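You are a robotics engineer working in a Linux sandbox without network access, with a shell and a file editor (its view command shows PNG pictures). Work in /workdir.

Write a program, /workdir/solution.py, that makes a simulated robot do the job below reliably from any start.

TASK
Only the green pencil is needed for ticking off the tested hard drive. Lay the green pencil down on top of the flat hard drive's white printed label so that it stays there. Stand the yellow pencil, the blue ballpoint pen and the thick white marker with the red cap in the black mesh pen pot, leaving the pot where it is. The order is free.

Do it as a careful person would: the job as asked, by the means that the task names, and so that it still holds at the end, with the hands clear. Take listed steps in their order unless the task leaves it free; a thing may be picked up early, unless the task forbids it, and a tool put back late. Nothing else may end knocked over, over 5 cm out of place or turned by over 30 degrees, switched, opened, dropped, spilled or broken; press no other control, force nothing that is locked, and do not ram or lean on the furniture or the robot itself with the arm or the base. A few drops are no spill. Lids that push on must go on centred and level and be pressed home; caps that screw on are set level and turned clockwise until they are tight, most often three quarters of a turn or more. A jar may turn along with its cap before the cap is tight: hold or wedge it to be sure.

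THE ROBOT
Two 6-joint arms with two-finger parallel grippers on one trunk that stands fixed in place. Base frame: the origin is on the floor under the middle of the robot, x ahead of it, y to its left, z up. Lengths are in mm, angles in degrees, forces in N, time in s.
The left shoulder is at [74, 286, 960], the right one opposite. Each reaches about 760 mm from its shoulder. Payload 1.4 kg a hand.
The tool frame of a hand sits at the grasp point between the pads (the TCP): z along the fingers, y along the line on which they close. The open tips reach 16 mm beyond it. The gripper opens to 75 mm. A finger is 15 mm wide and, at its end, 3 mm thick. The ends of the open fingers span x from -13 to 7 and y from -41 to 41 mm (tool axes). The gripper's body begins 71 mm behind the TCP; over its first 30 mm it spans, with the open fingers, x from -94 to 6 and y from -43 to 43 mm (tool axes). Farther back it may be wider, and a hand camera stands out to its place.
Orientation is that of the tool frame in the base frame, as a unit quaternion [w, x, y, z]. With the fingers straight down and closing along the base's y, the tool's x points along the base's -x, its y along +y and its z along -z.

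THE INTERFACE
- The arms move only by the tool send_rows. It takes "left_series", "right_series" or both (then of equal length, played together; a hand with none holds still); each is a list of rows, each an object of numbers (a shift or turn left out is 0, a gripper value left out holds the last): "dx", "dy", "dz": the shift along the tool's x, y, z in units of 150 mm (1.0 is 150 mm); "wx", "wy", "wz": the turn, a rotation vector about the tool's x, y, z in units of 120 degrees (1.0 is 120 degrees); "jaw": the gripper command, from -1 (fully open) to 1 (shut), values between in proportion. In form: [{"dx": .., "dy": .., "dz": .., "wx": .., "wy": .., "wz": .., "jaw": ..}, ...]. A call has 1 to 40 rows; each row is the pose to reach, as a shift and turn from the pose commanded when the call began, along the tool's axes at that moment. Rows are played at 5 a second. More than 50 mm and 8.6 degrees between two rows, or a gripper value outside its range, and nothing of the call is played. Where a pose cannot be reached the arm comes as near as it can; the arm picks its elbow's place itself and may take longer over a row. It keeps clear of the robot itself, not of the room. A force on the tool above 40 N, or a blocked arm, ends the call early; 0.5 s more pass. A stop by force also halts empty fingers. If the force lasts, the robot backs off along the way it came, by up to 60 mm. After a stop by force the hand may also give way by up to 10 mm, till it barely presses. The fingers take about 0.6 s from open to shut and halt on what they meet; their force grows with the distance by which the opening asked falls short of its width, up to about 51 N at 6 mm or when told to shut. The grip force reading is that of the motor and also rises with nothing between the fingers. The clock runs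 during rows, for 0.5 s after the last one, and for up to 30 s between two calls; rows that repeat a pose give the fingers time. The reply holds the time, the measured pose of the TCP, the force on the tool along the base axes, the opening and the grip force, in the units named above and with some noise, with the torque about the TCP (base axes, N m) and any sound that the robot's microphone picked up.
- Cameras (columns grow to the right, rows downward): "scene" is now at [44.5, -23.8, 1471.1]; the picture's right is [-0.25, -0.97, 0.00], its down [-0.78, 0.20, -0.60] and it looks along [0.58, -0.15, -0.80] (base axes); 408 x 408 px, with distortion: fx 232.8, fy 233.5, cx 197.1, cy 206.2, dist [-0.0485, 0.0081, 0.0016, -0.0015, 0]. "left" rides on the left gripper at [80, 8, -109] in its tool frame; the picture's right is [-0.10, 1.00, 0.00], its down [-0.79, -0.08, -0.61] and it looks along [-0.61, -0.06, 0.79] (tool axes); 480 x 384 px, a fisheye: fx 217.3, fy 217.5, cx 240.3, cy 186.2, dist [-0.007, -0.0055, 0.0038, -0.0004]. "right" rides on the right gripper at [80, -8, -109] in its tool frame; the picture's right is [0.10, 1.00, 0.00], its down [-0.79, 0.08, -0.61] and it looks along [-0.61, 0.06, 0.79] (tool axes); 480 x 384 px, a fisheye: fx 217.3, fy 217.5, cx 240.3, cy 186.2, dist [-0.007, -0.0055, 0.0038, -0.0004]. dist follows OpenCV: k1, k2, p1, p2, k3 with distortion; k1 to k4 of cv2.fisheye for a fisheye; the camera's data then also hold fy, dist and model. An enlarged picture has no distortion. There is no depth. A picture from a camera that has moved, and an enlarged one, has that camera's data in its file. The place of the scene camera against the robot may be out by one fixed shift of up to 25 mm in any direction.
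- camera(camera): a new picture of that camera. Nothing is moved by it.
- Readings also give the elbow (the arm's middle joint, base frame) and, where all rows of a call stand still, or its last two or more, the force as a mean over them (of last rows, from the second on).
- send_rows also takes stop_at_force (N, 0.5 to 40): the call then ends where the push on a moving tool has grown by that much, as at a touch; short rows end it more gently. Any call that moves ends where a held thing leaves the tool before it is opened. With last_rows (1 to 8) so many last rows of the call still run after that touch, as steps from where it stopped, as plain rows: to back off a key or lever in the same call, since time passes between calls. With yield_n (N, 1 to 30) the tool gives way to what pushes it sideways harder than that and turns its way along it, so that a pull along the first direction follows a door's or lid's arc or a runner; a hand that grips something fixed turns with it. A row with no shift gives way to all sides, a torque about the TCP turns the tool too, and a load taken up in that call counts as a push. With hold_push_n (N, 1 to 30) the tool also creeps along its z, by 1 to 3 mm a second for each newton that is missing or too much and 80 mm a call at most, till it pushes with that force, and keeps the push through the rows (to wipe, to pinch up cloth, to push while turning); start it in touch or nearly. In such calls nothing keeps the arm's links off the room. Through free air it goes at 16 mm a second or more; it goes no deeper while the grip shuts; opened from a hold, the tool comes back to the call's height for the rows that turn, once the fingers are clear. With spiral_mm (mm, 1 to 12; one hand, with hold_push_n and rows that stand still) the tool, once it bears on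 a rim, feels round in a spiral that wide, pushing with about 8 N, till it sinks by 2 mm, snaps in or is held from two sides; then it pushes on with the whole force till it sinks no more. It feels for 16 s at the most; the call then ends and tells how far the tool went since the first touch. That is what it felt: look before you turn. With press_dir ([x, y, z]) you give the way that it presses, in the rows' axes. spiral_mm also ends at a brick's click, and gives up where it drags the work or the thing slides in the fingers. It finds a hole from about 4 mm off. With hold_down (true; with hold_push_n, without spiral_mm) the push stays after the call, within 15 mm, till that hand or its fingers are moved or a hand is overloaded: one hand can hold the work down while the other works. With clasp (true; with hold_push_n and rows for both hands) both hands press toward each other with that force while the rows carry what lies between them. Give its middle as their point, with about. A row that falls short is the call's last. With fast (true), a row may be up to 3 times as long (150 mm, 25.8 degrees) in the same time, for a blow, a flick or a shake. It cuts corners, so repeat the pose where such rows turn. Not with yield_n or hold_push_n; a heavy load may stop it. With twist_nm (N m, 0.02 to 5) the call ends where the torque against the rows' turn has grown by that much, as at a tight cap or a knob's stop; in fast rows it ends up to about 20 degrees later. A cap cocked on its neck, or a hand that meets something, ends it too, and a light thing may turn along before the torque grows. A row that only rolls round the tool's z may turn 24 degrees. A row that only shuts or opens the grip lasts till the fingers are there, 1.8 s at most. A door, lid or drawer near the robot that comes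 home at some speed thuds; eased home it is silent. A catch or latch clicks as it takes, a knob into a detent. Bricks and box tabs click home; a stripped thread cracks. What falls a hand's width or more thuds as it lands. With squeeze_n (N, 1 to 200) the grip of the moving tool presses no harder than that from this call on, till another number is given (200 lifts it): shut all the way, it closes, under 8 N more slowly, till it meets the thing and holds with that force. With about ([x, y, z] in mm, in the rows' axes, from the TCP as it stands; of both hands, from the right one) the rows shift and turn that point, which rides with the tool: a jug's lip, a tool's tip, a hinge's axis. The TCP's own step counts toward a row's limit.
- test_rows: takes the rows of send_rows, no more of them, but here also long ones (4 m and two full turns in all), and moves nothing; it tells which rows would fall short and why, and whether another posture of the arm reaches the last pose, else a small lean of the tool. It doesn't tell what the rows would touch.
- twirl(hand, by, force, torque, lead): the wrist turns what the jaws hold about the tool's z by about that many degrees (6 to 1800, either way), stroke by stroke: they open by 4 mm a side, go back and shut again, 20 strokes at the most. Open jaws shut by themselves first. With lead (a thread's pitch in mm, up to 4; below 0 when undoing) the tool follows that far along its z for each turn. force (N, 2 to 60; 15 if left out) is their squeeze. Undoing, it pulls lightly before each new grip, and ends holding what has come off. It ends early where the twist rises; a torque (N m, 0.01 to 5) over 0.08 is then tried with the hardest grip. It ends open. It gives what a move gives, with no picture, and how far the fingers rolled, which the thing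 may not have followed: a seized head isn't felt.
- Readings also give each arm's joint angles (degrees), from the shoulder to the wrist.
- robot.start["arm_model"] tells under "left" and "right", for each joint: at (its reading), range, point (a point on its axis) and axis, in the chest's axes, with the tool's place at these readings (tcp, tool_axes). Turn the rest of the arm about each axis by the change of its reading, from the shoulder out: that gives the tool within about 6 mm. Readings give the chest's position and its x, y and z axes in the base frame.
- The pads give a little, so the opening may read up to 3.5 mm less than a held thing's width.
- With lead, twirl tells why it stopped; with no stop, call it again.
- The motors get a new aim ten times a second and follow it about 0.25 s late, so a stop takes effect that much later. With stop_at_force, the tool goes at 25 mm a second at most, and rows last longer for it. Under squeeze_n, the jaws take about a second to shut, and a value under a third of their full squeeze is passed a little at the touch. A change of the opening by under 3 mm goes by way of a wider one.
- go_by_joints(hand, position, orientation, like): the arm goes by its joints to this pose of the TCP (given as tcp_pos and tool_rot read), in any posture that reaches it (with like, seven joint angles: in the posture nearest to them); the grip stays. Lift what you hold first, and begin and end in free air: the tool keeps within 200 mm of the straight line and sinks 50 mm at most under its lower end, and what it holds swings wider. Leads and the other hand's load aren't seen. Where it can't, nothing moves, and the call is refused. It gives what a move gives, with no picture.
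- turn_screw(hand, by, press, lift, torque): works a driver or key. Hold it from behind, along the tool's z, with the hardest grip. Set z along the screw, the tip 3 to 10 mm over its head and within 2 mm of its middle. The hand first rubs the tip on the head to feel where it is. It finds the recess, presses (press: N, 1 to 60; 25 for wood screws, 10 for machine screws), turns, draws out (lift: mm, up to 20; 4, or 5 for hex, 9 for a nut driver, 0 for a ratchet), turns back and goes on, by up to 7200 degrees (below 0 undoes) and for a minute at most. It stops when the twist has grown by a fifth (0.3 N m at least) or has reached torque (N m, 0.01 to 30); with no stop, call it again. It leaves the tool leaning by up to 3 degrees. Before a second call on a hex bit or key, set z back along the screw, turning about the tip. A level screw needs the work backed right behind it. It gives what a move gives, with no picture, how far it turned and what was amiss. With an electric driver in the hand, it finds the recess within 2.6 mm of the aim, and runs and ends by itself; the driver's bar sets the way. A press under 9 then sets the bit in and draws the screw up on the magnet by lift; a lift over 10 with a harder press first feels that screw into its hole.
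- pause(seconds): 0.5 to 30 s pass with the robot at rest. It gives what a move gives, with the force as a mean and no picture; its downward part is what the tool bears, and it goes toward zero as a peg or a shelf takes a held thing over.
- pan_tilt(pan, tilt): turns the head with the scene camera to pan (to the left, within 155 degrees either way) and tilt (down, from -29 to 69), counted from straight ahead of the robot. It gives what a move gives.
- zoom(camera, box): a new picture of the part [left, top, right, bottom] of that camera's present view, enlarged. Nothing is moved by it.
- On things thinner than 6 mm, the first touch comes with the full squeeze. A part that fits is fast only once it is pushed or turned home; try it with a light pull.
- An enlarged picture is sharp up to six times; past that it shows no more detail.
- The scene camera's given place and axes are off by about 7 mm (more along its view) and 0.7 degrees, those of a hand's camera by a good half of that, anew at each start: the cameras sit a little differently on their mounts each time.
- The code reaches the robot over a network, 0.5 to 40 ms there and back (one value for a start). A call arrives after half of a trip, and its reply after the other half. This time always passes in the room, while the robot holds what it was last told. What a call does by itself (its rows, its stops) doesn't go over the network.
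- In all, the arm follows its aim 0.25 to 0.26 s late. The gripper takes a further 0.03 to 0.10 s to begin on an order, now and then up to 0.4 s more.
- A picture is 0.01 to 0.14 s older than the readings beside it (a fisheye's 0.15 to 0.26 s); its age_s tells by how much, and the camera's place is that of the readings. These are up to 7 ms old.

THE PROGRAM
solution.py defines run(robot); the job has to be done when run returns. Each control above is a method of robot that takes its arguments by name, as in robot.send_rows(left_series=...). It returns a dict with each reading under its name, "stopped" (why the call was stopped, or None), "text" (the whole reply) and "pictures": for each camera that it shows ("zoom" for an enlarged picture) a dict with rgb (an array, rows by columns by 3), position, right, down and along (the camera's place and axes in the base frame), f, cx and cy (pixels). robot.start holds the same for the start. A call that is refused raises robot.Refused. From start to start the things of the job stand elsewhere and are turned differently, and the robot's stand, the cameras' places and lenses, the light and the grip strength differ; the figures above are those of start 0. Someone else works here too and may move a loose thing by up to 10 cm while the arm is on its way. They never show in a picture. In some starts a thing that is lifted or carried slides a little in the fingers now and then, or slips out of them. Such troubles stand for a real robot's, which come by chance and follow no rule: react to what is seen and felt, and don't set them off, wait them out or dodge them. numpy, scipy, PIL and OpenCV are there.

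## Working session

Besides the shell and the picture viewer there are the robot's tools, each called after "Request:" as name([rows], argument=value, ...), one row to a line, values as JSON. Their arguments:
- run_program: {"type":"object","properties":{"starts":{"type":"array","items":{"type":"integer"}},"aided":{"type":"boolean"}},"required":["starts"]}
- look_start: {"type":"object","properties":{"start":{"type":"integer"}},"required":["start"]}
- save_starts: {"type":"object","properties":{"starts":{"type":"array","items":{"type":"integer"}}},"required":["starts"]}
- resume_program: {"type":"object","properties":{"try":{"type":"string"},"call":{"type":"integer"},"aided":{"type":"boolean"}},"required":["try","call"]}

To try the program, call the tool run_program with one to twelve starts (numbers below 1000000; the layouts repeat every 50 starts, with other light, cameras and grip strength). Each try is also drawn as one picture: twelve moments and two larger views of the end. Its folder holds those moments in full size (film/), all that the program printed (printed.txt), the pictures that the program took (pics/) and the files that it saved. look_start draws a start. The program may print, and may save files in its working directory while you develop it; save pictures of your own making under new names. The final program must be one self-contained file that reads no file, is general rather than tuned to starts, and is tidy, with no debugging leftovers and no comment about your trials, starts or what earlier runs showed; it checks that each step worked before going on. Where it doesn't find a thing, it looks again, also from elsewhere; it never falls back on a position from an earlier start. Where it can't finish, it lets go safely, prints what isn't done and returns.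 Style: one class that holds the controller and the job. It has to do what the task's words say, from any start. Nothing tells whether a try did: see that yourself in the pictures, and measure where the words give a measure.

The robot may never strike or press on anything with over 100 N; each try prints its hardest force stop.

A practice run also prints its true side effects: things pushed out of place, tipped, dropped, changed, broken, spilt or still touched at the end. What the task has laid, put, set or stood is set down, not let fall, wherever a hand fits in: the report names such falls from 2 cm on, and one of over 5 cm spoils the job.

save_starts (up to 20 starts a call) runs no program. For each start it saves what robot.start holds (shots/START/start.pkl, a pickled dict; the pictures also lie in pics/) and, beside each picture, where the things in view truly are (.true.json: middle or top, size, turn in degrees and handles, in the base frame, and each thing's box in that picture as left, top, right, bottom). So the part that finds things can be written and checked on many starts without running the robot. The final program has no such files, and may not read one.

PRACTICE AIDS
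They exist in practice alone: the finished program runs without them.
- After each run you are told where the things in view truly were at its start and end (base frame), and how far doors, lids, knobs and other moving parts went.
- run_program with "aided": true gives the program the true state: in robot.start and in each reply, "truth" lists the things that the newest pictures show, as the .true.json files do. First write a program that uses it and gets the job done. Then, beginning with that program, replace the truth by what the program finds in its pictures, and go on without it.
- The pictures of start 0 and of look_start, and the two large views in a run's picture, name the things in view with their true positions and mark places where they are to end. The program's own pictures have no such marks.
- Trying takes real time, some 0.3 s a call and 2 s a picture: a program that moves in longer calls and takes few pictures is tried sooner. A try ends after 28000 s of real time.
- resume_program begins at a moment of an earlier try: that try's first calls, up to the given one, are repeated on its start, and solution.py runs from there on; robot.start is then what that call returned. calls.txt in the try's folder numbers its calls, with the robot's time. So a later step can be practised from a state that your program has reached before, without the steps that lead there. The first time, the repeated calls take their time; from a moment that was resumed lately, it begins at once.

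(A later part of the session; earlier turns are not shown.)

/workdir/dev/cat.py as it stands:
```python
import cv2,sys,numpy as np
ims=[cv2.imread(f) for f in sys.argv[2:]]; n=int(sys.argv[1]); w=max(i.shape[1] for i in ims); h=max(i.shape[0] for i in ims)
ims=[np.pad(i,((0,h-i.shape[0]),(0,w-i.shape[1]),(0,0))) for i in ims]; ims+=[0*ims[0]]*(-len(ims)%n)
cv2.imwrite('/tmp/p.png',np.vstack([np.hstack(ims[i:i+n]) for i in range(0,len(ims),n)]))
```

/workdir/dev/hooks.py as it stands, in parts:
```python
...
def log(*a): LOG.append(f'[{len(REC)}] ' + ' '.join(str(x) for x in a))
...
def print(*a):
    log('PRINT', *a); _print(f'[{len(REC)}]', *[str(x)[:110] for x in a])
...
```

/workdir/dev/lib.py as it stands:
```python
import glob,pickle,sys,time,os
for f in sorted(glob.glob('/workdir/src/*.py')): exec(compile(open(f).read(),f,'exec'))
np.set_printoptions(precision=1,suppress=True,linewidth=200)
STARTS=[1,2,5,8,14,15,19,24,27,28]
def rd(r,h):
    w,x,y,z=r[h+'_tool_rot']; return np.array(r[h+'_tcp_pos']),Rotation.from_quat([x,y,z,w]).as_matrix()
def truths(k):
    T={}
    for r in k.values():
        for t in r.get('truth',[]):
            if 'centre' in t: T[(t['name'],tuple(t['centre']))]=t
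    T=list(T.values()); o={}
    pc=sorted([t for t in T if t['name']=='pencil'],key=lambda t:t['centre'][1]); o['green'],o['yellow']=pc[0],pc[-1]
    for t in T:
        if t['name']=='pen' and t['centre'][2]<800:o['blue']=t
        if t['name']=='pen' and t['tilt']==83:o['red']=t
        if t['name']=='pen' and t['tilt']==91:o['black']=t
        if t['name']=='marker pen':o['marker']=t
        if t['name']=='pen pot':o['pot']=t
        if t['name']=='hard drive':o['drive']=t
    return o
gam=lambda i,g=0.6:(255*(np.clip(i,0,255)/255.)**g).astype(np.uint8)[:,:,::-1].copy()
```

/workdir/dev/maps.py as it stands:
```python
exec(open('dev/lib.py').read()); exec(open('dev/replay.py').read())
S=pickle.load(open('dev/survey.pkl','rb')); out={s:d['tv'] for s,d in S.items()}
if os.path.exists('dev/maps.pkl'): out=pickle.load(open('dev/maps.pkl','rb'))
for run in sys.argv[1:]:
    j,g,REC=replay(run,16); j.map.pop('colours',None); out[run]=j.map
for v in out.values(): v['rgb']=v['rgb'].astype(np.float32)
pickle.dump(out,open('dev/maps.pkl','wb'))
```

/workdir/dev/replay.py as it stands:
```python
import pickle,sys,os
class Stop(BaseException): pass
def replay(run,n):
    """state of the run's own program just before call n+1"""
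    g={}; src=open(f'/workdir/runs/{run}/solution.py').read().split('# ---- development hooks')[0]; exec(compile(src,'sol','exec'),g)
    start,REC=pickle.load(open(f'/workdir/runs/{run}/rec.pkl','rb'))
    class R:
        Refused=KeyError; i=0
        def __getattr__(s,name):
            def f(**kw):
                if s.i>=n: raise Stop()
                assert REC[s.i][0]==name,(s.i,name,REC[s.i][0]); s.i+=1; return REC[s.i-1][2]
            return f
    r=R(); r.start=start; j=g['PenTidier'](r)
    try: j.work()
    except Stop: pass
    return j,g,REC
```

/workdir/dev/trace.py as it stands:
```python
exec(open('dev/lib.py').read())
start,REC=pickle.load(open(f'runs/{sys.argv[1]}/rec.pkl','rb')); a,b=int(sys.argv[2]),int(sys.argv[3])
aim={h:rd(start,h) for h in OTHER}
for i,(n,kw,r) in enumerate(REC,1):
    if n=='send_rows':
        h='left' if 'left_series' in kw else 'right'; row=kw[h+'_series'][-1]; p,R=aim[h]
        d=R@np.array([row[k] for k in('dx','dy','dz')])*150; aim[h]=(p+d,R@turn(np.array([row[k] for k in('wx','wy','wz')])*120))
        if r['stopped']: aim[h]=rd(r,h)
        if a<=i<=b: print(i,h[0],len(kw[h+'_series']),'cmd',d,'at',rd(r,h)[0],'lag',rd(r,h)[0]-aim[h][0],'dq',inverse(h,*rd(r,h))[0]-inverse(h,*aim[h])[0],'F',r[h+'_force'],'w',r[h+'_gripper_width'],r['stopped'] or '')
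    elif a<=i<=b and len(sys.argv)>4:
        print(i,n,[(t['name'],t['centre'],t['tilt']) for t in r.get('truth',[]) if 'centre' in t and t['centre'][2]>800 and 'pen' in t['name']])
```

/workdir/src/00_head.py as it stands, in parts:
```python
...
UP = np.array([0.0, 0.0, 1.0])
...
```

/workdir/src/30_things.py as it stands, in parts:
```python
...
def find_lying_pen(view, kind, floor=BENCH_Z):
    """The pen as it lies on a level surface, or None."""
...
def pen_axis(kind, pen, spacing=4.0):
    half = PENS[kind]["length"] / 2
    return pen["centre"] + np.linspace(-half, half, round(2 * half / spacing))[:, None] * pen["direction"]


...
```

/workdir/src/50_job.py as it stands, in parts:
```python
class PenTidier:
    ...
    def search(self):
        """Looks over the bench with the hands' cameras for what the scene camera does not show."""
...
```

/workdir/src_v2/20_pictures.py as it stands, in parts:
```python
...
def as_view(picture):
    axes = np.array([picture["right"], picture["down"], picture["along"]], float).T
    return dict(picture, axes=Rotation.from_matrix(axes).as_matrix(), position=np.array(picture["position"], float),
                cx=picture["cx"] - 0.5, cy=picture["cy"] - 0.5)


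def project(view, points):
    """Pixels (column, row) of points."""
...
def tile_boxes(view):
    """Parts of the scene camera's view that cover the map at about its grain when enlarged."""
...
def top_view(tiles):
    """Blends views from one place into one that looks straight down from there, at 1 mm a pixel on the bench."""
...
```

```bash
cd /workdir; grep -v "look " runs/013_start0/log.txt | cut -c1-260 | head -90; ls runs/013_start0
```

```text
[15] mount left [-3.9  0.3 -6.2]
[16] mount right [ 2.9 -0.4 -3.1]
[16]   pot [571.9  55.8] 0.69
[16] survey lift -0 pot [571.9  55.8 760. ] label 0.96 {'blue': 0.67, 'marker': 0.89, 'yellow': 0.82, 'green': 0.89} 8s
[23] standing red 0.83 20@116>32@116 7deg err [ 0  0 -1]; black 0.30 20@-68>31@-68 7deg err [0 0 0]
[25] PLAN blue right 1 pitch -10.0  7s
[28]   seen blue 0.86 [-0.1  0.2  0. ] -1.1
[43] touch [3.  0.3 1.5] [ 0.7 -1.1  0.1] F [0.1, 0.0, 2.9] lag 10.2
[44] grip 11.2 22.0
[45]   insertion cost 6.2 gap 4 az 14 tilt 95 rise 160
[53]   pot [574.6  53.2] 0.66
[53] held blue 0.65 [0.41, 0.7] shift [-6.9 -5.3  4.9] 3.8deg err [-1 -2 -2]
[53]   insertion cost 7.9 gap 4 az 14 tilt 98 rise 160
[71] touch [-1.3 -0.2 -2.9] [ 0.3 -0.6 -0.1] F [-3.3, -1.5, 1.0] lag 4.0
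[71]   release blue 18@13>25@12 4deg err [-1  2 -3]
[87]   pot [571.4  55.7] 0.62
[87] survey lift -0 pot [571.9  55.8 760. ] label 0.97 {'blue': 0.62, 'marker': 0.9, 'yellow': 0.83, 'green': 0.89} 5s
[94] standing black 0.30 20@-68>31@-68 7deg err [0 0 0]; red 0.77 35@122>31@-96 33deg err [ 0 -1  0]
[96] PRINT Trying again: no way to reach the blue ballpoint pen
[112]   pot [571.5  55.7] 0.62
[112] survey lift -0 pot [571.9  55.8 760. ] label 0.97 {'blue': 0.62, 'marker': 0.9, 'yellow': 0.82, 'green': 0.89} 6s
[112] PRINT Trying again: no way to reach the blue ballpoint pen
[128]   pot [571.5  55.6] 0.62
[128] survey lift -0 pot [571.9  55.8 760. ] label 0.97 {'blue': 0.62, 'marker': 0.9, 'yellow': 0.82, 'green': 0.89} 6s
[128] PLAN marker left -1 pitch -10.0 restage 7s
[131]   seen marker 0.85 [-0.7 -0.6  0. ] -0.4
[143] touch [ 0.9 -0.  -0.8] [ 0.1 -0.4  0.1] F [5.1, -1.0, 2.3] lag 8.9
[144] grip 16.1 25.0
[160] touch [ 1.   1.2 -1.8] [ 0.1 -0.3  0.2] F [0.7, -0.2, 3.6] lag 8.3
[175]   pot [571.5  55.7] 0.62
[175] survey lift -0 pot [571.9  55.8 760. ] label 0.97 {'blue': 0.62, 'marker': 0.91, 'yellow': 0.82, 'green': 0.89} 6s
[175] PLAN marker left 1 pitch 0.0  4s
[178]   seen marker 0.91 [-3.7 -5.8  0. ] -0.8
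[188] touch [-0.3  1.2  0.6] [-0.2  0.1 -0. ] F [-2.4, 0.5, 3.9] lag 8.6
[189] grip 16.1 23.2
[190]   insertion cost 0.1 gap 13 az -76 tilt 91 rise 160
[199]   pot [571.   55.8] 0.57
[199] held marker 0.63 [0.61, 0.61, 0.49] shift [11.8 -9.9 -6.3] 1.6deg err [-3 -2  1]
[199]   insertion cost 1.0 gap 20 az -76 tilt 89 rise 160
[218] touch [ 0.9 -1.4 -1.1] [-0.1 -0.6 -0.4] F [-2.0, 0.2, 1.2] lag 3.1
[218]   release marker 18@64>20@68 1deg err [-2 -3 -2]
[234]   pot [571.   55.4] 0.57
[234] survey lift -0 pot [571.9  55.8 760. ] label 0.97 {'blue': 0.62, 'yellow': 0.82, 'green': 0.89} 5s
[241] standing black 0.30 20@-68>31@-68 7deg err [2 0 0]; red 0.71 35@120>31@-99 33deg err [ 1 -1  0]; marker 0.64 21@75>20@75 1deg err [-5  0  0]
[243] PLAN yellow right 1 pitch -10.0  3s
[246]   seen yellow 0.69 [-0.   2.5  0. ] -0.3
[263] touch [ 3.9  4.1 -2.8] [ 1.1 -0.8 -0.2] F [-3.4, -3.9, 2.3] lag 7.6
[264] grip 6.5 42.5
[265]   insertion cost 0.2 gap 14 az -22 tilt 96 rise 160
[270] PRINT Trying again: no clear way for the left arm
[288]   pot [570.8  55.5] 0.57
[288] survey lift -0 pot [571.9  55.8 760. ] label 0.97 {'blue': 0.62, 'green': 0.89} 5s
[288]   insertion cost 0.2 gap 14 az -22 tilt 96 rise 160
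[293] PRINT Trying again: no clear way for the left arm
[311]   pot [570.9  55.5] 0.57
[311] survey lift -0 pot [571.9  55.8 760. ] label 0.97 {'blue': 0.62, 'green': 0.89} 5s
[324] touch [-0.4  0.4  1.6] [-0.2 -0.1  0.3] F [2.2, -0.3, 1.9] lag 5.4
[339]   pot [570.8  55.5] 0.57
[339] survey lift -0 pot [571.9  55.8 760. ] label 0.97 {'blue': 0.62, 'yellow': 0.88, 'green': 0.89} 6s
[339] PLAN yellow right 1 pitch -10.0  2s
[342]   seen yellow 0.67 [ 2.5 -1.7  0. ] -1.0
[353] touch [ 0.8 -0.2 -0.7] [ 0.2 -0.2 -0.2] F [-3.1, 0.9, 3.5] lag 7.7
[354] grip 6.8 22.4
[355]   insertion cost 0.4 gap 13 az -22 tilt 96 rise 160
[364]   pot [572.5  51.2] 0.42
[364] held yellow 0.54 [0.78, 0.3, 0.22] shift [-5.1 -6.4  4.8] 2.6deg err [ 0 -2  1]
[364]   insertion cost 2.9 gap 10 az -16 tilt 95 rise 160
[382] touch [-0.1  1.   0.3] [ 0.6 -0.5 -0.1] F [0.1, -1.1, -0.3] lag 5.1
[382]   release yellow 20@29>28@27 5deg err [ 2 -1  0]
[398]   pot [570.9  55.4] 0.56
[398] survey lift -0 pot [571.9  55.8 760. ] label 0.97 {'blue': 0.62, 'green': 0.89} 6s
[405] standing black 0.30 20@-68>31@-68 7deg err [2 0 0]; red 0.68 35@120>31@-99 33deg err [ 1 -1  0]; marker 0.64 21@75>20@75 1deg err [-4 -1  0]; yellow 0.63 20@25>32@23 7deg err [-1 -1  0]
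[407] PLAN green right 1 pitch 20.0  0s
[410]   seen green 0.83 [ 0.5 -0.6  0. ] 0.1
[422] touch [-2.2  2.5 -2.1] [ 0.  -0.3  0.3] F [-0.9, -1.7, 3.2] lag 7.5
[423] grip 5.7 27.0
[427]   seen label -0.23 [1.2 0.9 0. ] 0.41
[440] touch [ 2.6  1.1 -2. ] [ 0.2 -0.4 -0.1] F [-2.4, -0.5, 2.5] lag 10.5
[455]   pot [570.8  55.5] 0.56
[455] survey lift -0 pot [571.9  55.8 760. ] label 0.67 {'blue': 0.62, 'green': 0.9} 5s
[455] PRINT Trying again: no way to reach the blue ballpoint pen
[471]   pot [570.8  55.5] 0.56
[471] survey lift -0 pot [571.9  55.8 760. ] label 0.67 {'blue': 0.62, 'green': 0.9} 5s
[471] PRINT Trying again: no way to reach the blue ballpoint pen
[487]   pot [570.8  55.4] 0.56
[487] survey lift -0 pot [571.9  55.8 760. ] label 0.67 {'blue': 0.62, 'green': 0.9} 6s
[487] PRINT Trying again: no way to reach the blue ballpoint pen
[503]   pot [570.8  55.5] 0.56
[503] survey lift -0 pot [571.9  55.8 760. ] label 0.67 {'blue': 0.62, 'green': 0.9} 5s
[503] PRINT Not done: blue ballpoint pen
calls.txt
dbg_023_pot.jpg
dbg_028_look.jpg
dbg_053_held.jpg
dbg_094_pot.jpg
dbg_131_look.jpg
dbg_148_look.jpg
dbg_178_look.jpg
dbg_199_held.jpg
dbg_241_pot.jpg
dbg_246_look.jpg
dbg_314_look.jpg
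dbg_342_look.jpg
dbg_364_held.jpg
dbg_405_pot.jpg
dbg_410_look.jpg
dbg_427_look.jpg
film
film.png
log.txt
pics
printed.txt
rec.pkl
solution.py
```

```bash
cd /workdir; python dev/cat.py 1 runs/013_start0/dbg_023_pot.jpg runs/013_start0/dbg_053_held.jpg runs/013_start0/dbg_094_pot.jpg; python dev/trace.py 013_start0 53 80 t | cut -c1-250
```

```text
53 zoom [('pen', [588.0, 39.0, 1013.0], 85), ('pen', [582.0, 12.0, 835.0], 91), ('pen', [558.0, 64.0, 835.0], 83), ('pen pot', [571.0, 38.0, 809.0], 0)]
54 r 3 cmd [ 6.3  2.7 -2.4] at [ 592.9   44.9 1075.1] lag [-1.6  1.   6.4] dq [ 0.2 -0.6 -0.3  0.6 -0.  -0.4] F [-2.8, -2.1, 1.2] w 10.9 
55 r 4 cmd [  2.5   0.1 -27.3] at [ 593.9   45.5 1049.3] lag [-3.2  1.5  7.9] dq [ 0.4 -0.9  0.1  0.2 -0.3 -0.4] F [-0.4, 0.8, 1.4] w 10.9 
56 r 3 cmd [  1.5  -0.5 -15.5] at [ 594.2   44.9 1030.5] lag [-4.4  1.4  4.5] dq [ 0.5 -0.8  0.6 -0.  -0.5 -0.2] F [0.2, 0.5, 1.6] w 10.9 
57 r 3 cmd [  1.2   0.1 -13.5] at [ 596.6   46.  1018.4] lag [-3.2  2.4  6. ] dq [ 0.5 -0.8 -0.1  0.7 -0.5 -0.2] F [-0.7, 0.3, 2.1] w 10.9 
58 r 3 cmd [ -1.2  -1.  -18.3] at [ 598.1   43.6 1000.4] lag [-0.5  1.   6.3] dq [ 0.2 -0.5 -0.4  0.7 -0.5 -0.1] F [0.6, 0.2, 1.3] w 10.9 
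59 r 3 cmd [ -2.7   1.4 -17.2] at [596.1  44.5 982.6] lag [0.2 0.4 5.7] dq [ 0.1 -0.6 -0.4  0.9 -0.2 -0. ] F [1.1, 1.8, 0.0] w 10.9 
60 r 3 cmd [ -0.7   0.5 -16.3] at [595.6  44.  967.1] lag [ 0.3 -0.6  6.5] dq [-0.1 -0.8 -0.1  0.6 -0.   0. ] F [-0.6, 0.2, 2.2] w 10.9 
61 r 3 cmd [ -0.2   1.  -17.6] at [595.3  45.8 945.1] lag [0.2 0.2 2.1] dq [-0.1 -0.5 -0.1  0.9  0.3  0.1] F [-1.3, -1.2, 1.7] w 10.9 
62 r 3 cmd [  0.1  -0.8 -12.5] at [595.7  45.1 935.6] lag [0.5 0.3 5.1] dq [-0.  -0.8 -0.2  1.2  0.1  0.2] F [-0.5, -1.1, 2.6] w 10.9 
63 r 3 cmd [ -0.3  -0.1 -19.9] at [595.3  45.1 917.3] lag [0.4 0.4 6.7] dq [-0.  -1.  -0.   1.   0.   0.3] F [-0.1, -0.8, 1.6] w 10.9 
64 r 3 cmd [  0.1  -0.1 -18.5] at [593.9  44.3 896.2] lag [-1.1 -0.4  4.1] dq [ 0.1 -0.9  0.4  0.6 -0.3  0.1] F [0.2, -1.2, 1.7] w 10.9 
65 r 2 cmd [-0.  -0.  -2.5] at [593.7  44.  893.2] lag [-1.3 -0.7  3.6] dq [ 0.1 -0.9  0.5  0.5 -0.3  0.1] F [-1.0, -2.2, 2.1] w 10.9 
66 r 2 cmd [ 0.  -0.  -2.5] at [593.5  44.1 891.7] lag [-1.5 -0.6  4.6] dq [ 0.1 -0.9  0.6  0.3 -0.3  0.1] F [-0.5, -0.3, 1.7] w 10.9 
67 r 2 cmd [-0.   0.  -2.5] at [593.5  43.4 887.2] lag [-1.5 -1.3  2.6] dq [ 0.1 -0.9  0.7  0.5 -0.3  0.2] F [-1.8, -2.0, 1.9] w 10.9 
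68 r 2 cmd [-0.  -0.  -2.5] at [593.4  43.9 884.9] lag [-1.6 -0.8  2.8] dq [ 0.1 -0.9  0.7  0.6 -0.2  0.1] F [-2.7, -2.4, 2.1] w 10.9 
69 r 2 cmd [-0.  -0.  -2.5] at [593.9  44.2 884.7] lag [-1.1 -0.5  5.1] dq [ 0.1 -0.9  0.5  0.1 -0.3  0. ] F [-2.9, -3.0, 3.0] w 10.9 
70 r 2 cmd [-0.  -0.  -2.5] at [594.2  44.6 884.7] lag [-0.8 -0.1  7.6] dq [ 0.1 -0.9  0.5 -0.3 -0.3  0.1] F [-2.8, -2.3, 1.7] w 10.9 
71 r 2 cmd [0.  0.  3.8] at [594.1  44.8 884.9] lag [-0.9  0.1  4. ] dq [ 0.1 -0.3  0.4 -0.7 -0.1  0.1] F [-3.3, -1.5, 1.0] w 10.9 
72 r 3 cmd [0. 0. 0.] at [594.4  44.4 884.7] lag [-0.6 -0.3  3.8] dq [ 0.1 -0.3  0.3 -0.6 -0.2  0.1] F [-1.9, -1.7, 0.8] w 16.1 
73 r 9 cmd [-0.  0. 90.] at [595.5  43.  960.4] lag [  0.5  -1.7 -10.5] dq [-0.1  1.1  0.3 -0.9 -0.1  0.1] F [0.3, 0.4, -3.8] w 16.1 
74 l 17 cmd [195.2 354.7 158.1] at [ 471.2  448.5 1167.9] lag [ 1.2 -1.5 -2.1] dq [-0.4  0.1 -0.2  0.8  0.5 -0.3] F [-2.8, -1.8, -0.9] w 74.9 
75 r 20 cmd [-125.  -494.7  199.1] at [ 471.8 -449.7 1172.1] lag [1.8 0.3 2.1] dq [ 0.2  0.4 -0.2 -0.6 -0.2 -0.2] F [2.8, 0.5, -0.1] w 74.9 
76 pan_tilt [('pen', [569.0, 43.0, 822.0], 125)]
77 camera [('pen', [569.0, 43.0, 822.0], 125)]
78 zoom [('pen', [569.0, 43.0, 822.0], 125)]
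79 zoom [('pen', [569.0, 43.0, 822.0], 125)]
80 zoom [('pen', [569.0, 43.0, 822.0], 125)]
```

View /tmp/p.png

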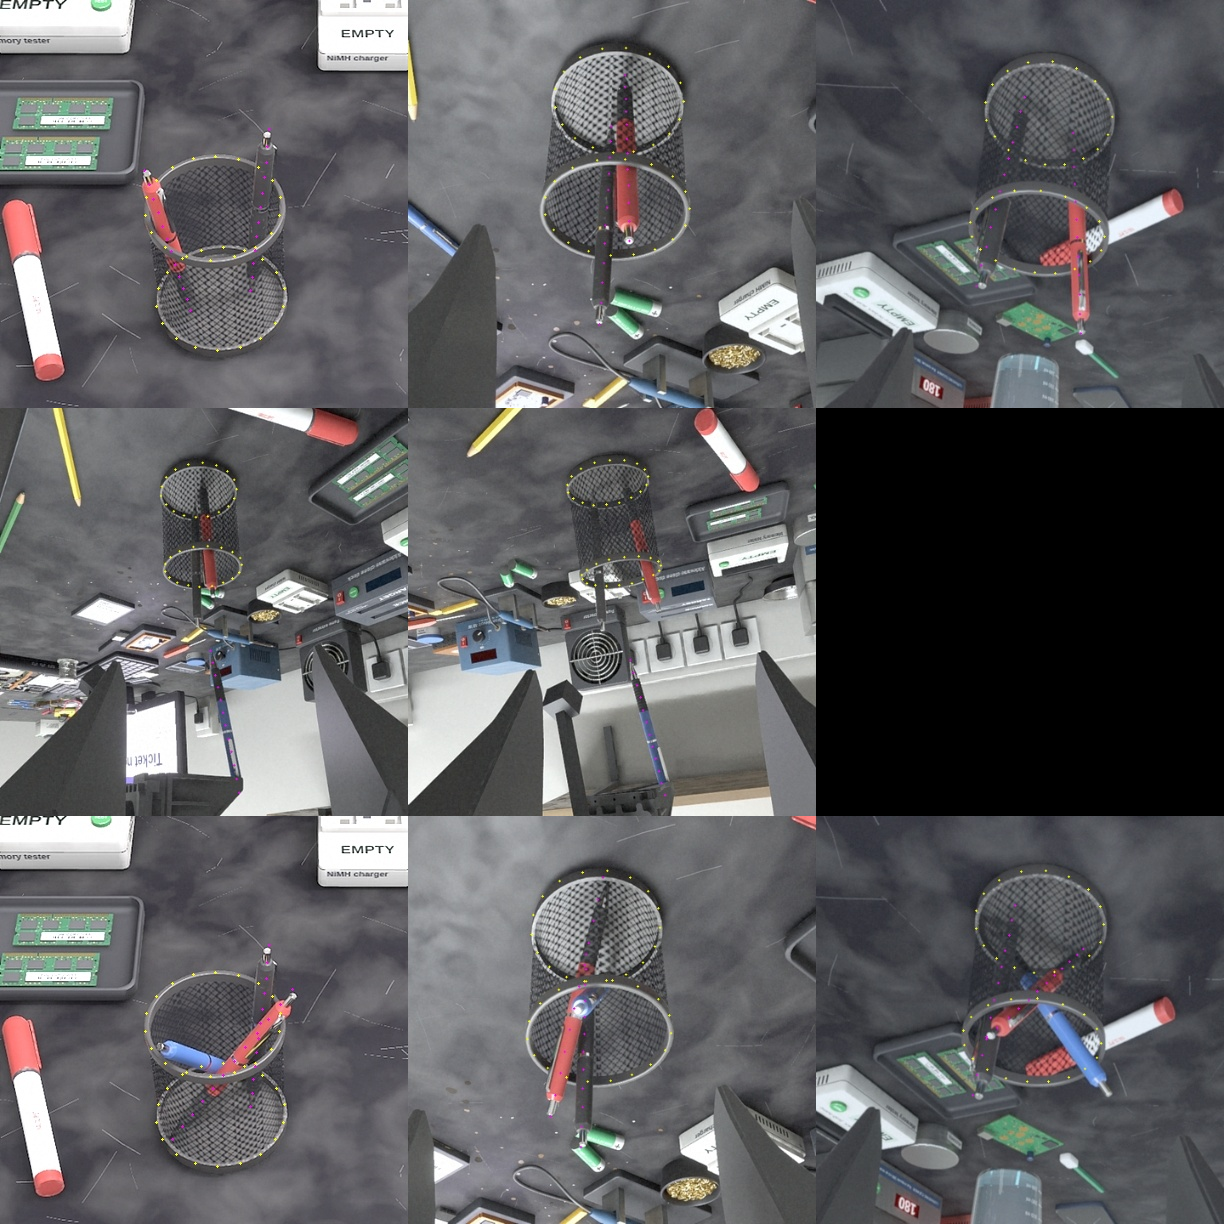

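```bash
cd /workdir; cat > dev/releases.py <<'E'
import sys,glob,re
for f in sorted(sum([glob.glob(f'/workdir/runs/{a}*/log.txt') for a in sys.argv[1:]],[])):
    L=open(f).read().split('\n'); prev=''
    for i,l in enumerate(L):
        if '] standing' in l and not prev: prev=l
        if ' release ' in l:
            k=l.split()[2]; nxt=next((x for x in L[i:] if '] standing' in x),'')
            parts=dict((p.split()[0],' '.join(p.split()[1:4])) for p in nxt.split('standing ')[-1].split('; ') if p)
            print(f.split('/')[-2],' '.join(l.split()[2:]),'=>',parts.get(k),'| red',parts.get('red'))
E
python dev/releases.py 011 012 013 | cut -c1-170
```

```text
012_start5 blue 20@-45>26@-50 4deg err [ 4 3 -5] => 0.61 20@-59>30@-65 6deg | red 0.85 23@-134>32@-130 6deg
012_start5 marker 16@143>19@145 2deg err [ 0 -1 -6] => 0.67 20@158>19@163 1deg | red 0.83 20@-131>32@-131 7deg
012_start5 yellow 19@-24>30@-24 7deg err [ 4 3 -6] => 0.57 7@-50>31@-35 14deg | red 0.83 23@-134>32@-131 6deg
013_start0 blue 18@13>25@12 4deg err [-1 2 -3] => None | red 0.77 35@122>31@-96 33deg
013_start0 marker 18@64>20@68 1deg err [-2 -3 -2] => 0.64 21@75>20@75 1deg | red 0.71 35@120>31@-99 33deg
013_start0 yellow 20@29>28@27 5deg err [ 2 -1 0] => 0.63 20@25>32@23 7deg | red 0.68 35@120>31@-99 33deg
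013_start11 blue 15@-39>23@-41 5deg err [-4 -1 -1] => 0.60 13@-31>30@-22 10deg | red 0.89 23@-115>33@-111 6deg
013_start11 marker 18@168>20@168 1deg err [-5 -1 2] => 0.62 20@178>16@163 4deg | red 0.84 23@-115>33@-111 6deg
013_start11 yellow 22@7>29@9 5deg err [-1 -4 4] => 0.59 24@12>32@15 5deg | red 0.87 20@-109>33@-107 8deg
013_start14 blue 17@13>26@12 5deg err [-2 -1 -1] => 0.67 15@22>28@17 8deg | red 0.84 23@126>32@121 6deg
013_start14 marker 17@-145>20@-147 2deg err [ 1 2 -4] => 0.62 23@-146>21@-140 2deg | red 0.71 23@126>32@121 6deg
013_start14 yellow 17@78>27@74 6deg err [ 0 -2 -4] => 0.59 18@72>32@73 8deg | red 0.71 23@126>32@121 6deg
013_start18 blue 19@35>27@39 5deg err [1 1 0] => None | red 0.78 35@121>32@-85 35deg
013_start18 marker 20@73>21@75 1deg err [ 2 3 -1] => 0.68 19@83>16@83 2deg | red 0.75 35@134>32@-91 33deg
013_start18 yellow 21@28>29@33 5deg err [ 1 -1 -2] => 0.56 21@25>32@36 7deg | red 0.74 35@134>32@-91 33deg
013_start2 blue 15@-173>27@-172 7deg err [ 0 0 -6] => 0.70 19@-171>31@-163 8deg | red 0.78 19@58>32@64 8deg
013_start2 marker 18@131>20@135 2deg err [ 0 5 -1] => 0.67 18@154>19@156 0deg | red 0.45 19@58>32@64 8deg
013_start2 yellow 19@-21>30@-23 7deg err [ 2 3 -5] => 0.44 18@-31>33@-32 9deg | red 0.60 19@58>32@64 8deg
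013_start23 blue 22@30>29@31 4deg err [-4 1 -4] => 0.64 19@35>31@17 8deg | red 0.94 22@-75>32@-73 6deg
013_start23 marker 18@-160>21@-163 2deg err [-2 2 -3] => 0.68 23@-155>18@-159 3deg | red 0.83 22@-75>32@-73 6deg
013_start23 yellow 21@-13>29@-13 5deg err [ 2 2 -5] => 0.49 22@-18>34@-13 7deg | red 0.82 22@-75>32@-73 6deg
013_start24 blue 23@-24>30@-24 4deg err [-2 -3 -5] => 0.67 23@-24>30@-24 4deg | red 0.91 16@93>31@89 9deg
013_start24 marker 17@-173>21@-175 2deg err [-1 -4 -6] => 0.74 17@180>17@-179 0deg | red 0.70 16@93>31@89 9deg
013_start24 yellow 19@24>28@24 5deg err [-3 0 -1] => 0.51 25@25>32@21 5deg | red 0.70 16@93>31@89 9deg
013_start7 marker 17@-169>20@-172 2deg err [-3 -4 -4] => 0.75 16@175>17@-177 1deg | red 0.71 21@95>32@89 7deg
013_start7 yellow 21@-26>29@-26 5deg err [-1 1 -3] => 0.85 23@-28>33@-28 6deg | red 0.90 21@95>32@89 7deg
013_start7 blue 19@34>24@32 3deg err [-1 -1 0] => 0.56 29@37>29@67 9deg | red 0.69 20@97>31@94 7deg
```

```bash
cd /workdir; cat > dev/maps_of.py <<'E'
# rebuild the maps (top views) of every survey of a run from its record -> /tmp/maps/RUN_k.pkl
exec(open('dev/lib.py').read())
import os,re
os.makedirs('/workdir/dev/maps',exist_ok=True)
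for run in sys.argv[1:]:
    start,REC=pickle.load(open(f'runs/{run}/rec.pkl','rb'))
    lift=float(re.search(r'survey lift (\S+)',open(f'runs/{run}/log.txt').read()).group(1))
    out=[]
    for i,(n,kw,r) in enumerate(REC):
        if n=='pan_tilt':
            tiles=[]; k=i+2
            while k<len(REC) and REC[k][0]=='zoom' and REC[k][1]['camera']=='scene' and len(tiles)<len(tile_boxes(as_view(REC[i+1][2]['pictures']['scene']))):
                v=as_view(REC[k][2]['pictures']['zoom']); v['position']=v['position']+lift*UP; tiles.append(v); k+=1
            m=top_view(tiles); m['rgb']=m['rgb'].clip(0,255).astype(np.uint8); out.append((k,m,REC[i+1][2].get('truth')))
    pickle.dump(out,open(f'dev/maps/{run}.pkl','wb')); print(run,[o[0] for o in out])
E
rm -f dev/maps.py; cat dev/lib.py; python dev/maps_of.py 013_start0 013_start18 013_start23 013_start7 013_start11 013_start14 013_start2 013_start24
```

```text
import glob,pickle,sys,time,os
for f in sorted(glob.glob('/workdir/src/*.py')): exec(compile(open(f).read(),f,'exec'))
np.set_printoptions(precision=1,suppress=True,linewidth=200)
STARTS=[1,2,5,8,14,15,19,24,27,28]
def rd(r,h):
    w,x,y,z=r[h+'_tool_rot']; return np.array(r[h+'_tcp_pos']),Rotation.from_quat([x,y,z,w]).as_matrix()
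def truths(k):
    T={}
    for r in k.values():
        for t in r.get('truth',[]):
            if 'centre' in t: T[(t['name'],tuple(t['centre']))]=t
    T=list(T.values()); o={}
    pc=sorted([t for t in T if t['name']=='pencil'],key=lambda t:t['centre'][1]); o['green'],o['yellow']=pc[0],pc[-1]
    for t in T:
        if t['name']=='pen' and t['centre'][2]<800:o['blue']=t
        if t['name']=='pen' and t['tilt']==83:o['red']=t
        if t['name']=='pen' and t['tilt']==91:o['black']=t
        if t['name']=='marker pen':o['marker']=t
        if t['name']=='pen pot':o['pot']=t
        if t['name']=='hard drive':o['drive']=t
    return o
gam=lambda i,g=0.6:(255*(np.clip(i,0,255)/255.)**g).astype(np.uint8)[:,:,::-1].copy()
013_start0 [14, 87, 112, 128, 175, 234, 288, 311, 339, 398, 455, 471, 487, 503]
013_start18 [14, 68, 132, 157, 201, 261, 329, 383, 399, 415, 431, 456, 472]
013_start23 [14, 87, 141, 200, 225, 241, 279, 302, 332, 395, 451, 467, 483, 499]
013_start7 [14, 64, 95, 125, 210, 276, 306, 390, 456, 486, 550, 605, 665, 721, 779]
013_start11 [14, 73, 135, 183, 207, 235, 276, 327, 376, 400, 431, 487, 545]
013_start14 [14, 73, 131, 188, 229, 288, 359, 411]
013_start2 [14, 88, 142, 211, 281, 334]
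013_start24 [14, 72, 145, 200, 264, 312, 335, 366, 425, 481]
```

```bash
cd /workdir; cat > /tmp/a.py <<'E'
exec(open('dev/lib.py').read())
ims=[]
for run,k,kinds in (('013_start0',1,['blue']),('013_start23',4,['blue']),('013_start18',8,['blue','yellow'])):
    M=pickle.load(open(f'dev/maps/{run}.pkl','rb')); n,m,tr=M[k]; m['rgb']=m['rgb'].astype(np.float32)
    im=gam(m['rgb'],.7)
    for kind in kinds:
        p=find_lying_pen(m,kind); print(run,n,kind,p and (p['centre'],round(p['score'],2),p['parts'].round(2).tolist()))
        if p:
            for q in project(m,pen_axis(kind,p,12)): cv2.circle(im,tuple(q.astype(int).tolist()),2,(255,0,255),-1)
    ims.append(im[60:560,100:1120])
cv2.imwrite('/tmp/p.png',np.vstack(ims))
E
python /tmp/a.py; grep -n "survey\|PRINT\|standing" runs/013_start23/log.txt | cut -c1-230; grep -n "survey\|PRINT\|standing" runs/013_start18/log.txt | cut -c1-230
```

```text
013_start0 87 blue (array([ 846.2, -203.3,  765. ]), np.float64(0.61), [0.64, 0.63, 0.0])
013_start23 225 blue (array([ 830.2, -177.2,  765. ]), np.float64(0.65), [0.62, 0.84, 0.32])
013_start18 399 blue (array([ 846. , -169.5,  765. ]), np.float64(0.58), [0.56, 0.78, 0.0])
013_start18 399 yellow (array([ 797.8, -234.8,  763.8]), np.float64(0.46), [0.550000011920929, 0.46000000834465027, 0.0, 0.0])
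4:[16] survey lift -1 pot [571.9  93.7 760. ] label 0.88 {'blue': 0.87, 'marker': 0.93, 'yellow': 0.76, 'green': 0.91} 8s
7:[23] standing red 0.95 22@-75>32@-73 6deg err [-1 -1  0]; black 0.29 20@108>31@108 7deg err [-1  0  0]
22:[87] survey lift -1 pot [571.9  93.7 760. ] label 0.88 {'marker': 0.93, 'yellow': 0.76, 'green': 0.91} 5s
25:[94] standing black 0.29 20@108>31@108 7deg err [-1  0  0]; red 0.94 22@-75>32@-73 6deg err [-1 -1  1]; blue 0.64 19@35>31@17 8deg err [-3  0 -1]
34:[141] survey lift -1 pot [571.9  93.7 760. ] label 0.88 {'marker': 0.95, 'yellow': 0.76, 'green': 0.91} 6s
49:[200] survey lift -1 pot [571.9  93.7 760. ] label 0.88 {'blue': 0.64, 'yellow': 0.76, 'green': 0.91} 5s
52:[207] standing black 0.29 20@108>31@108 7deg err [-1  0  0]; red 0.83 22@-75>32@-73 6deg err [-1 -1  1]; marker 0.68 23@-155>18@-159 3deg err [-2  0  0]
53:[209] PRINT Trying again: no way to reach the blue ballpoint pen
55:[225] survey lift -1 pot [571.9  93.7 760. ] label 0.88 {'blue': 0.65, 'yellow': 0.76, 'green': 0.91} 6s
56:[225] PRINT Trying again: no way to reach the blue ballpoint pen
58:[241] survey lift -1 pot [571.9  93.7 760. ] label 0.88 {'blue': 0.63, 'yellow': 0.76, 'green': 0.91} 6s
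66:[261] PRINT Trying again: no clear way for the right arm
68:[279] survey lift -1 pot [571.9  93.7 760. ] label 0.88 {'blue': 0.64, 'green': 0.91} 5s
71:[284] PRINT Trying again: no clear way for the right arm
73:[302] survey lift -1 pot [571.9  93.7 760. ] label 0.88 {'blue': 0.65, 'green': 0.91} 5s
77:[332] survey lift -1 pot [571.9  93.7 760. ] label 0.88 {'blue': 0.64, 'yellow': 0.86, 'green': 0.91} 6s
92:[395] survey lift -1 pot [571.9  93.7 760. ] label 0.88 {'blue': 0.64, 'green': 0.91} 6s
95:[402] standing black 0.29 20@108>31@108 7deg err [-1  0  0]; red 0.82 22@-75>32@-73 6deg err [-1 -1  1]; marker 0.68 23@-155>18@-159 3deg err [-2  0  0]; yellow 0.49 22@-18>34@-13 7deg err [ 1  0 -1]
105:[451] survey lift -1 pot [571.9  93.7 760. ] label 0.57 {'blue': 0.64, 'green': 0.9} 6s
106:[451] PRINT Trying again: no way to reach the blue ballpoint pen
108:[467] survey lift -1 pot [571.9  93.7 760. ] label 0.57 {'blue': 0.63, 'green': 0.9} 6s
109:[467] PRINT Trying again: no way to reach the blue ballpoint pen
111:[483] survey lift -1 pot [571.9  93.7 760. ] label 0.57 {'blue': 0.64, 'green': 0.9} 6s
112:[483] PRINT Trying again: no way to reach the blue ballpoint pen
114:[499] survey lift -1 pot [571.9  93.7 760. ] label 0.57 {'blue': 0.64, 'green': 0.9} 6s
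115:[499] PRINT Not done: blue ballpoint pen
4:[16] survey lift 7 pot [638.7  56.4 760. ] label 0.93 {'blue': 0.77, 'marker': 0.91, 'yellow': 0.81, 'green': 0.87} 8s
7:[23] standing red 0.84 17@118>32@117 9deg err [ 1  0 -1]; black 0.26 20@-64>31@-64 7deg err [0 1 0]
16:[68] survey lift 7 pot [638.7  56.4 760. ] label 0.92 {'blue': 0.84, 'marker': 0.91, 'yellow': 0.82, 'green': 0.87} 5s
31:[132] survey lift 7 pot [638.7  56.4 760. ] label 0.92 {'blue': 0.57, 'marker': 0.9, 'yellow': 0.82, 'green': 0.87} 6s
34:[139] standing black 0.26 20@-64>31@-64 7deg err [-1  0  0]; red 0.78 35@121>32@-85 35deg err [ 1 -2 -1]
35:[141] PRINT Trying again: no way to reach the blue ballpoint pen
37:[157] survey lift 7 pot [638.7  56.4 760. ] label 0.92 {'blue': 0.58, 'marker': 0.9, 'yellow': 0.82, 'green': 0.87} 5s
46:[201] survey lift 7 pot [638.7  56.4 760. ] label 0.91 {'blue': 0.57, 'marker': 0.93, 'yellow': 0.82, 'green': 0.87} 5s
61:[261] survey lift 7 pot [638.7  56.4 760. ] label 0.91 {'blue': 0.57, 'yellow': 0.82, 'green': 0.87} 5s
64:[268] standing black 0.26 20@-64>31@-64 7deg err [-1  0  0]; red 0.75 35@134>32@-91 33deg err [ 0 -2 -1]; marker 0.68 19@83>16@83 2deg err [-4  0  0]
79:[329] survey lift 7 pot [638.7  56.4 760. ] label 0.92 {'blue': 0.57, 'green': 0.87} 5s
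82:[336] standing black 0.26 20@-64>31@-64 7deg err [-1  0  0]; red 0.74 35@134>32@-91 33deg err [ 0 -2 -1]; marker 0.68 19@83>16@83 2deg err [-1 -1  0]; yellow 0.56 21@25>32@36 7deg err [ 0 -1  0]
92:[383] survey lift 7 pot [638.7  56.4 760. ] label 0.64 {'blue': 0.57, 'green': 0.86} 5s
93:[383] PRINT Trying again: no way to reach the blue ballpoint pen
95:[399] survey lift 7 pot [638.7  56.4 760. ] label 0.64 {'blue': 0.57, 'green': 0.86} 5s
96:[399] PRINT Trying again: no way to reach the blue ballpoint pen
98:[415] survey lift 7 pot [638.7  56.4 760. ] label 0.64 {'blue': 0.57, 'yellow': 0.45, 'green': 0.86} 5s
99:[415] PRINT Trying again: no way to reach the yellow pencil
101:[431] survey lift 7 pot [638.7  56.4 760. ] label 0.64 {'blue': 0.56, 'green': 0.86} 6s
104:[438] standing black 0.26 20@-64>31@-64 7deg err [-1  0  0]; red 0.74 35@134>32@-91 33deg err [ 0 -2 -1]; marker 0.69 19@83>16@83 2deg err [-1 -1  0]; yellow 0.57 20@26>31@36 7deg err [ 0 -1  0]
105:[440] PRINT Trying again: no way to reach the blue ballpoint pen
107:[456] survey lift 7 pot [638.7  56.4 760. ] label 0.64 {'blue': 0.57, 'yellow': 0.45, 'green': 0.86} 6s
108:[456] PRINT Trying again: no way to reach the yellow pencil
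110:[472] survey lift 7 pot [638.7  56.4 760. ] label 0.64 {'blue': 0.57, 'green': 0.86} 5s
113:[479] standing black 0.26 20@-64>31@-64 7deg err [-1  0  0]; red 0.74 35@134>32@-91 33deg err [ 0 -2 -1]; marker 0.67 19@87>19@91 1deg err [-3  2  0]; yellow 0.56 20@26>31@36 8deg err [-1 -2  0]
114:[481] PRINT Not done: blue ballpoint pen
```

View /tmp/p.png

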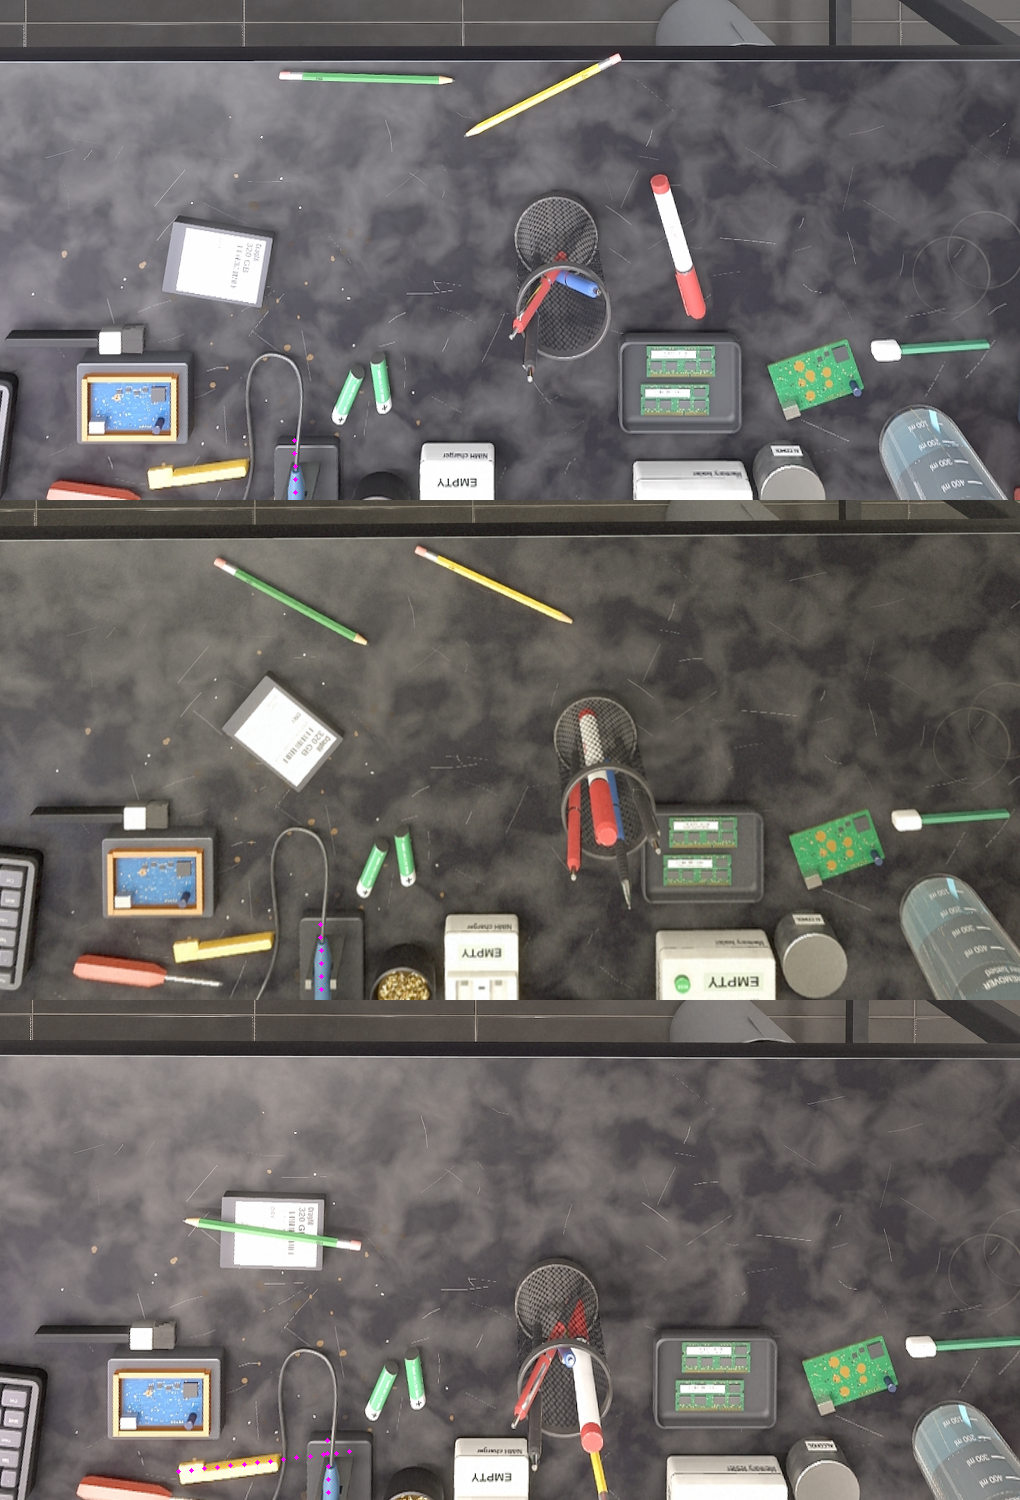

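```bash
cd /workdir; grep -n "PRINT" runs/013_start{7,11,14,24}/log.txt | cut -c1-160; grep -v "  look \|  pot" runs/013_start7/log.txt | cut -c1-200 | sed -n 1,75p
```

```text
runs/013_start7/log.txt:15:[46] PRINT Trying again: no clear way for the left arm
runs/013_start7/log.txt:25:[77] PRINT Trying again: no clear way for the left arm
runs/013_start7/log.txt:67:[192] PRINT Trying again: no way to stand the blue ballpoint pen in the pot
runs/013_start7/log.txt:100:[258] PRINT Trying again: no way to stand the blue ballpoint pen in the pot
runs/013_start7/log.txt:142:[372] PRINT Trying again: no way to stand the blue ballpoint pen in the pot
runs/013_start7/log.txt:175:[438] PRINT Trying again: no way to stand the blue ballpoint pen in the pot
runs/013_start7/log.txt:255:[788] PRINT Done.
runs/013_start11/log.txt:42:[165] PRINT Trying again: no clear way for the right arm
runs/013_start11/log.txt:47:[189] PRINT Trying again: no clear way for the right arm
runs/013_start11/log.txt:61:[258] PRINT Trying again: no clear way for the right arm
runs/013_start11/log.txt:89:[358] PRINT Trying again: no clear way for the right arm
runs/013_start11/log.txt:94:[382] PRINT Trying again: no clear way for the right arm
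runs/013_start11/log.txt:129:[545] PRINT Done.
runs/013_start14/log.txt:53:[211] PRINT Trying again: the pot is not where it was
runs/013_start14/log.txt:105:[411] PRINT Done.
runs/013_start24/log.txt:74:[294] PRINT Trying again: no clear way for the left arm
runs/013_start24/log.txt:79:[317] PRINT Trying again: no clear way for the left arm
runs/013_start24/log.txt:114:[481] PRINT Done.
[15] mount left [-0.3  1.1 -1.3]
[16] mount right [0.7 2.1 1.9]
[16] survey lift 0 pot [531.9 128.  760. ] label 0.88 {'blue': 0.86, 'marker': 0.91, 'yellow': 0.9, 'green': 0.93} 9s
[23] standing red 0.92 21@95>32@89 7deg err [1 0 0]; black 0.31 20@-86>31@-86 7deg err [2 0 0]
[25] PLAN blue right 1 pitch 10.0  11s
[28]   seen blue 0.91 [ 1.7 -0.9  0. ] -0.8
[39] touch [-0.9  0.5 -2. ] [ 0.4 -0.   0.3] F [-1.1, -0.7, 2.8] lag 7.2
[40] grip 11.1 24.2
[41]   insertion cost 7.1 gap 4 az 14 tilt 75 rise 160
[46] PRINT Trying again: no clear way for the left arm
[64] survey lift 0 pot [531.9 128.  760. ] label 0.87 {'marker': 0.91, 'yellow': 0.9, 'green': 0.93} 6s
[64]   insertion cost 7.1 gap 4 az 14 tilt 75 rise 160
[72] HELD NOT SEEN blue 2
[72]   insertion cost 7.2 gap 4 az 14 tilt 75 rise 160
[77] PRINT Trying again: no clear way for the left arm
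[95] survey lift 0 pot [531.9 128.  760. ] label 0.88 {'marker': 0.91, 'yellow': 0.9, 'green': 0.93} 6s
[110] touch [ 2.  -1.  -2.3] [-0.3  0.2 -0. ] F [-0.9, -0.8, 3.1] lag 7.7
[125] survey lift 0 pot [531.9 128.  760. ] label 0.88 {'blue': 0.89, 'marker': 0.91, 'yellow': 0.9, 'green': 0.93} 7s
[125] PLAN blue right 1 pitch -10.0  5s
[128]   seen blue 0.84 [0.6 2.8 0. ] 1.8
[142] touch [ 1.4  1.9 -1.7] [ 0.3 -0.6  0.1] F [1.3, 0.6, 1.6] lag 9.8
[143] grip 11.1 23.5
[144]   insertion cost 5.2 gap 4 az -10 tilt 95 rise 160
[152] HELD NOT SEEN blue 2
[152]   insertion cost 5.4 gap 4 az -10 tilt 95 rise 160
[160] HELD NOT SEEN blue 2
[160]   insertion cost 5.3 gap 4 az -10 tilt 95 rise 160
[168] HELD NOT SEEN blue 2
[168]   insertion cost 5.3 gap 4 az -10 tilt 95 rise 160
[176] HELD NOT SEEN blue 2
[176]   insertion cost 5.4 gap 4 az -10 tilt 95 rise 160
[184] HELD NOT SEEN blue 2
[184]   insertion cost 5.3 gap 4 az -10 tilt 95 rise 160
[192] HELD NOT SEEN blue 2
[192] PRINT Trying again: no way to stand the blue ballpoint pen in the pot
[210] survey lift 0 pot [531.9 128.  760. ] label 0.88 {'marker': 0.91, 'yellow': 0.9, 'green': 0.93} 6s
[210]   insertion cost 5.2 gap 4 az -10 tilt 95 rise 160
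[218] HELD NOT SEEN blue 2
[218]   insertion cost 5.3 gap 4 az -10 tilt 95 rise 160
[226] HELD NOT SEEN blue 2
[226]   insertion cost 5.3 gap 4 az -10 tilt 95 rise 160
[234] HELD NOT SEEN blue 2
[234]   insertion cost 5.3 gap 4 az -10 tilt 95 rise 160
[242] HELD NOT SEEN blue 2
[242]   insertion cost 5.4 gap 4 az -10 tilt 95 rise 160
[250] HELD NOT SEEN blue 2
[250]   insertion cost 5.4 gap 4 az -10 tilt 95 rise 160
[258] HELD NOT SEEN blue 2
[258] PRINT Trying again: no way to stand the blue ballpoint pen in the pot
[276] survey lift 0 pot [531.9 128.  760. ] label 0.88 {'marker': 0.91, 'yellow': 0.9, 'green': 0.93} 6s
[291] touch [-2.2 -1.6 -2.6] [0.  0.3 0. ] F [3.2, -0.5, 2.5] lag 8.5
[306] survey lift 0 pot [531.9 128.  760. ] label 0.88 {'blue': 0.91, 'marker': 0.91, 'yellow': 0.9, 'green': 0.92} 6s
[306] PLAN blue right 1 pitch -10.0  3s
[309]   seen blue 0.80 [-0.4  0.5  0. ] -0.4
[322] touch [ 0.3  0.4 -3. ] [-0.2 -0.4 -0.1] F [-4.6, 0.5, 2.5] lag 9.7
[323] grip 11.1 22.4
[324]   insertion cost 5.2 gap 4 az -10 tilt 95 rise 160
[332] HELD NOT SEEN blue 2
[332]   insertion cost 5.4 gap 4 az -10 tilt 95 rise 160
[340] HELD NOT SEEN blue 2
[340]   insertion cost 5.3 gap 4 az -10 tilt 95 rise 160
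[348] HELD NOT SEEN blue 2
[348]   insertion cost 5.4 gap 4 az -10 tilt 95 rise 160
[356] HELD NOT SEEN blue 2
[356]   insertion cost 5.3 gap 4 az -10 tilt 95 rise 160
[364] HELD NOT SEEN blue 2
[364]   insertion cost 5.3 gap 4 az -10 tilt 95 rise 160
[372] HELD NOT SEEN blue 2
[372] PRINT Trying again: no way to stand the blue ballpoint pen in the pot
[390] survey lift 0 pot [531.9 128.  760. ] label 0.88 {'marker': 0.91, 'yellow': 0.9, 'green': 0.93} 6s
[390]   insertion cost 5.2 gap 4 az -10 tilt 95 rise 160
[398] HELD NOT SEEN blue 2
[398]   insertion cost 5.3 gap 4 az -10 tilt 95 rise 160
[406] HELD NOT SEEN blue 2
[406]   insertion cost 5.3 gap 4 az -10 tilt 95 rise 160
```

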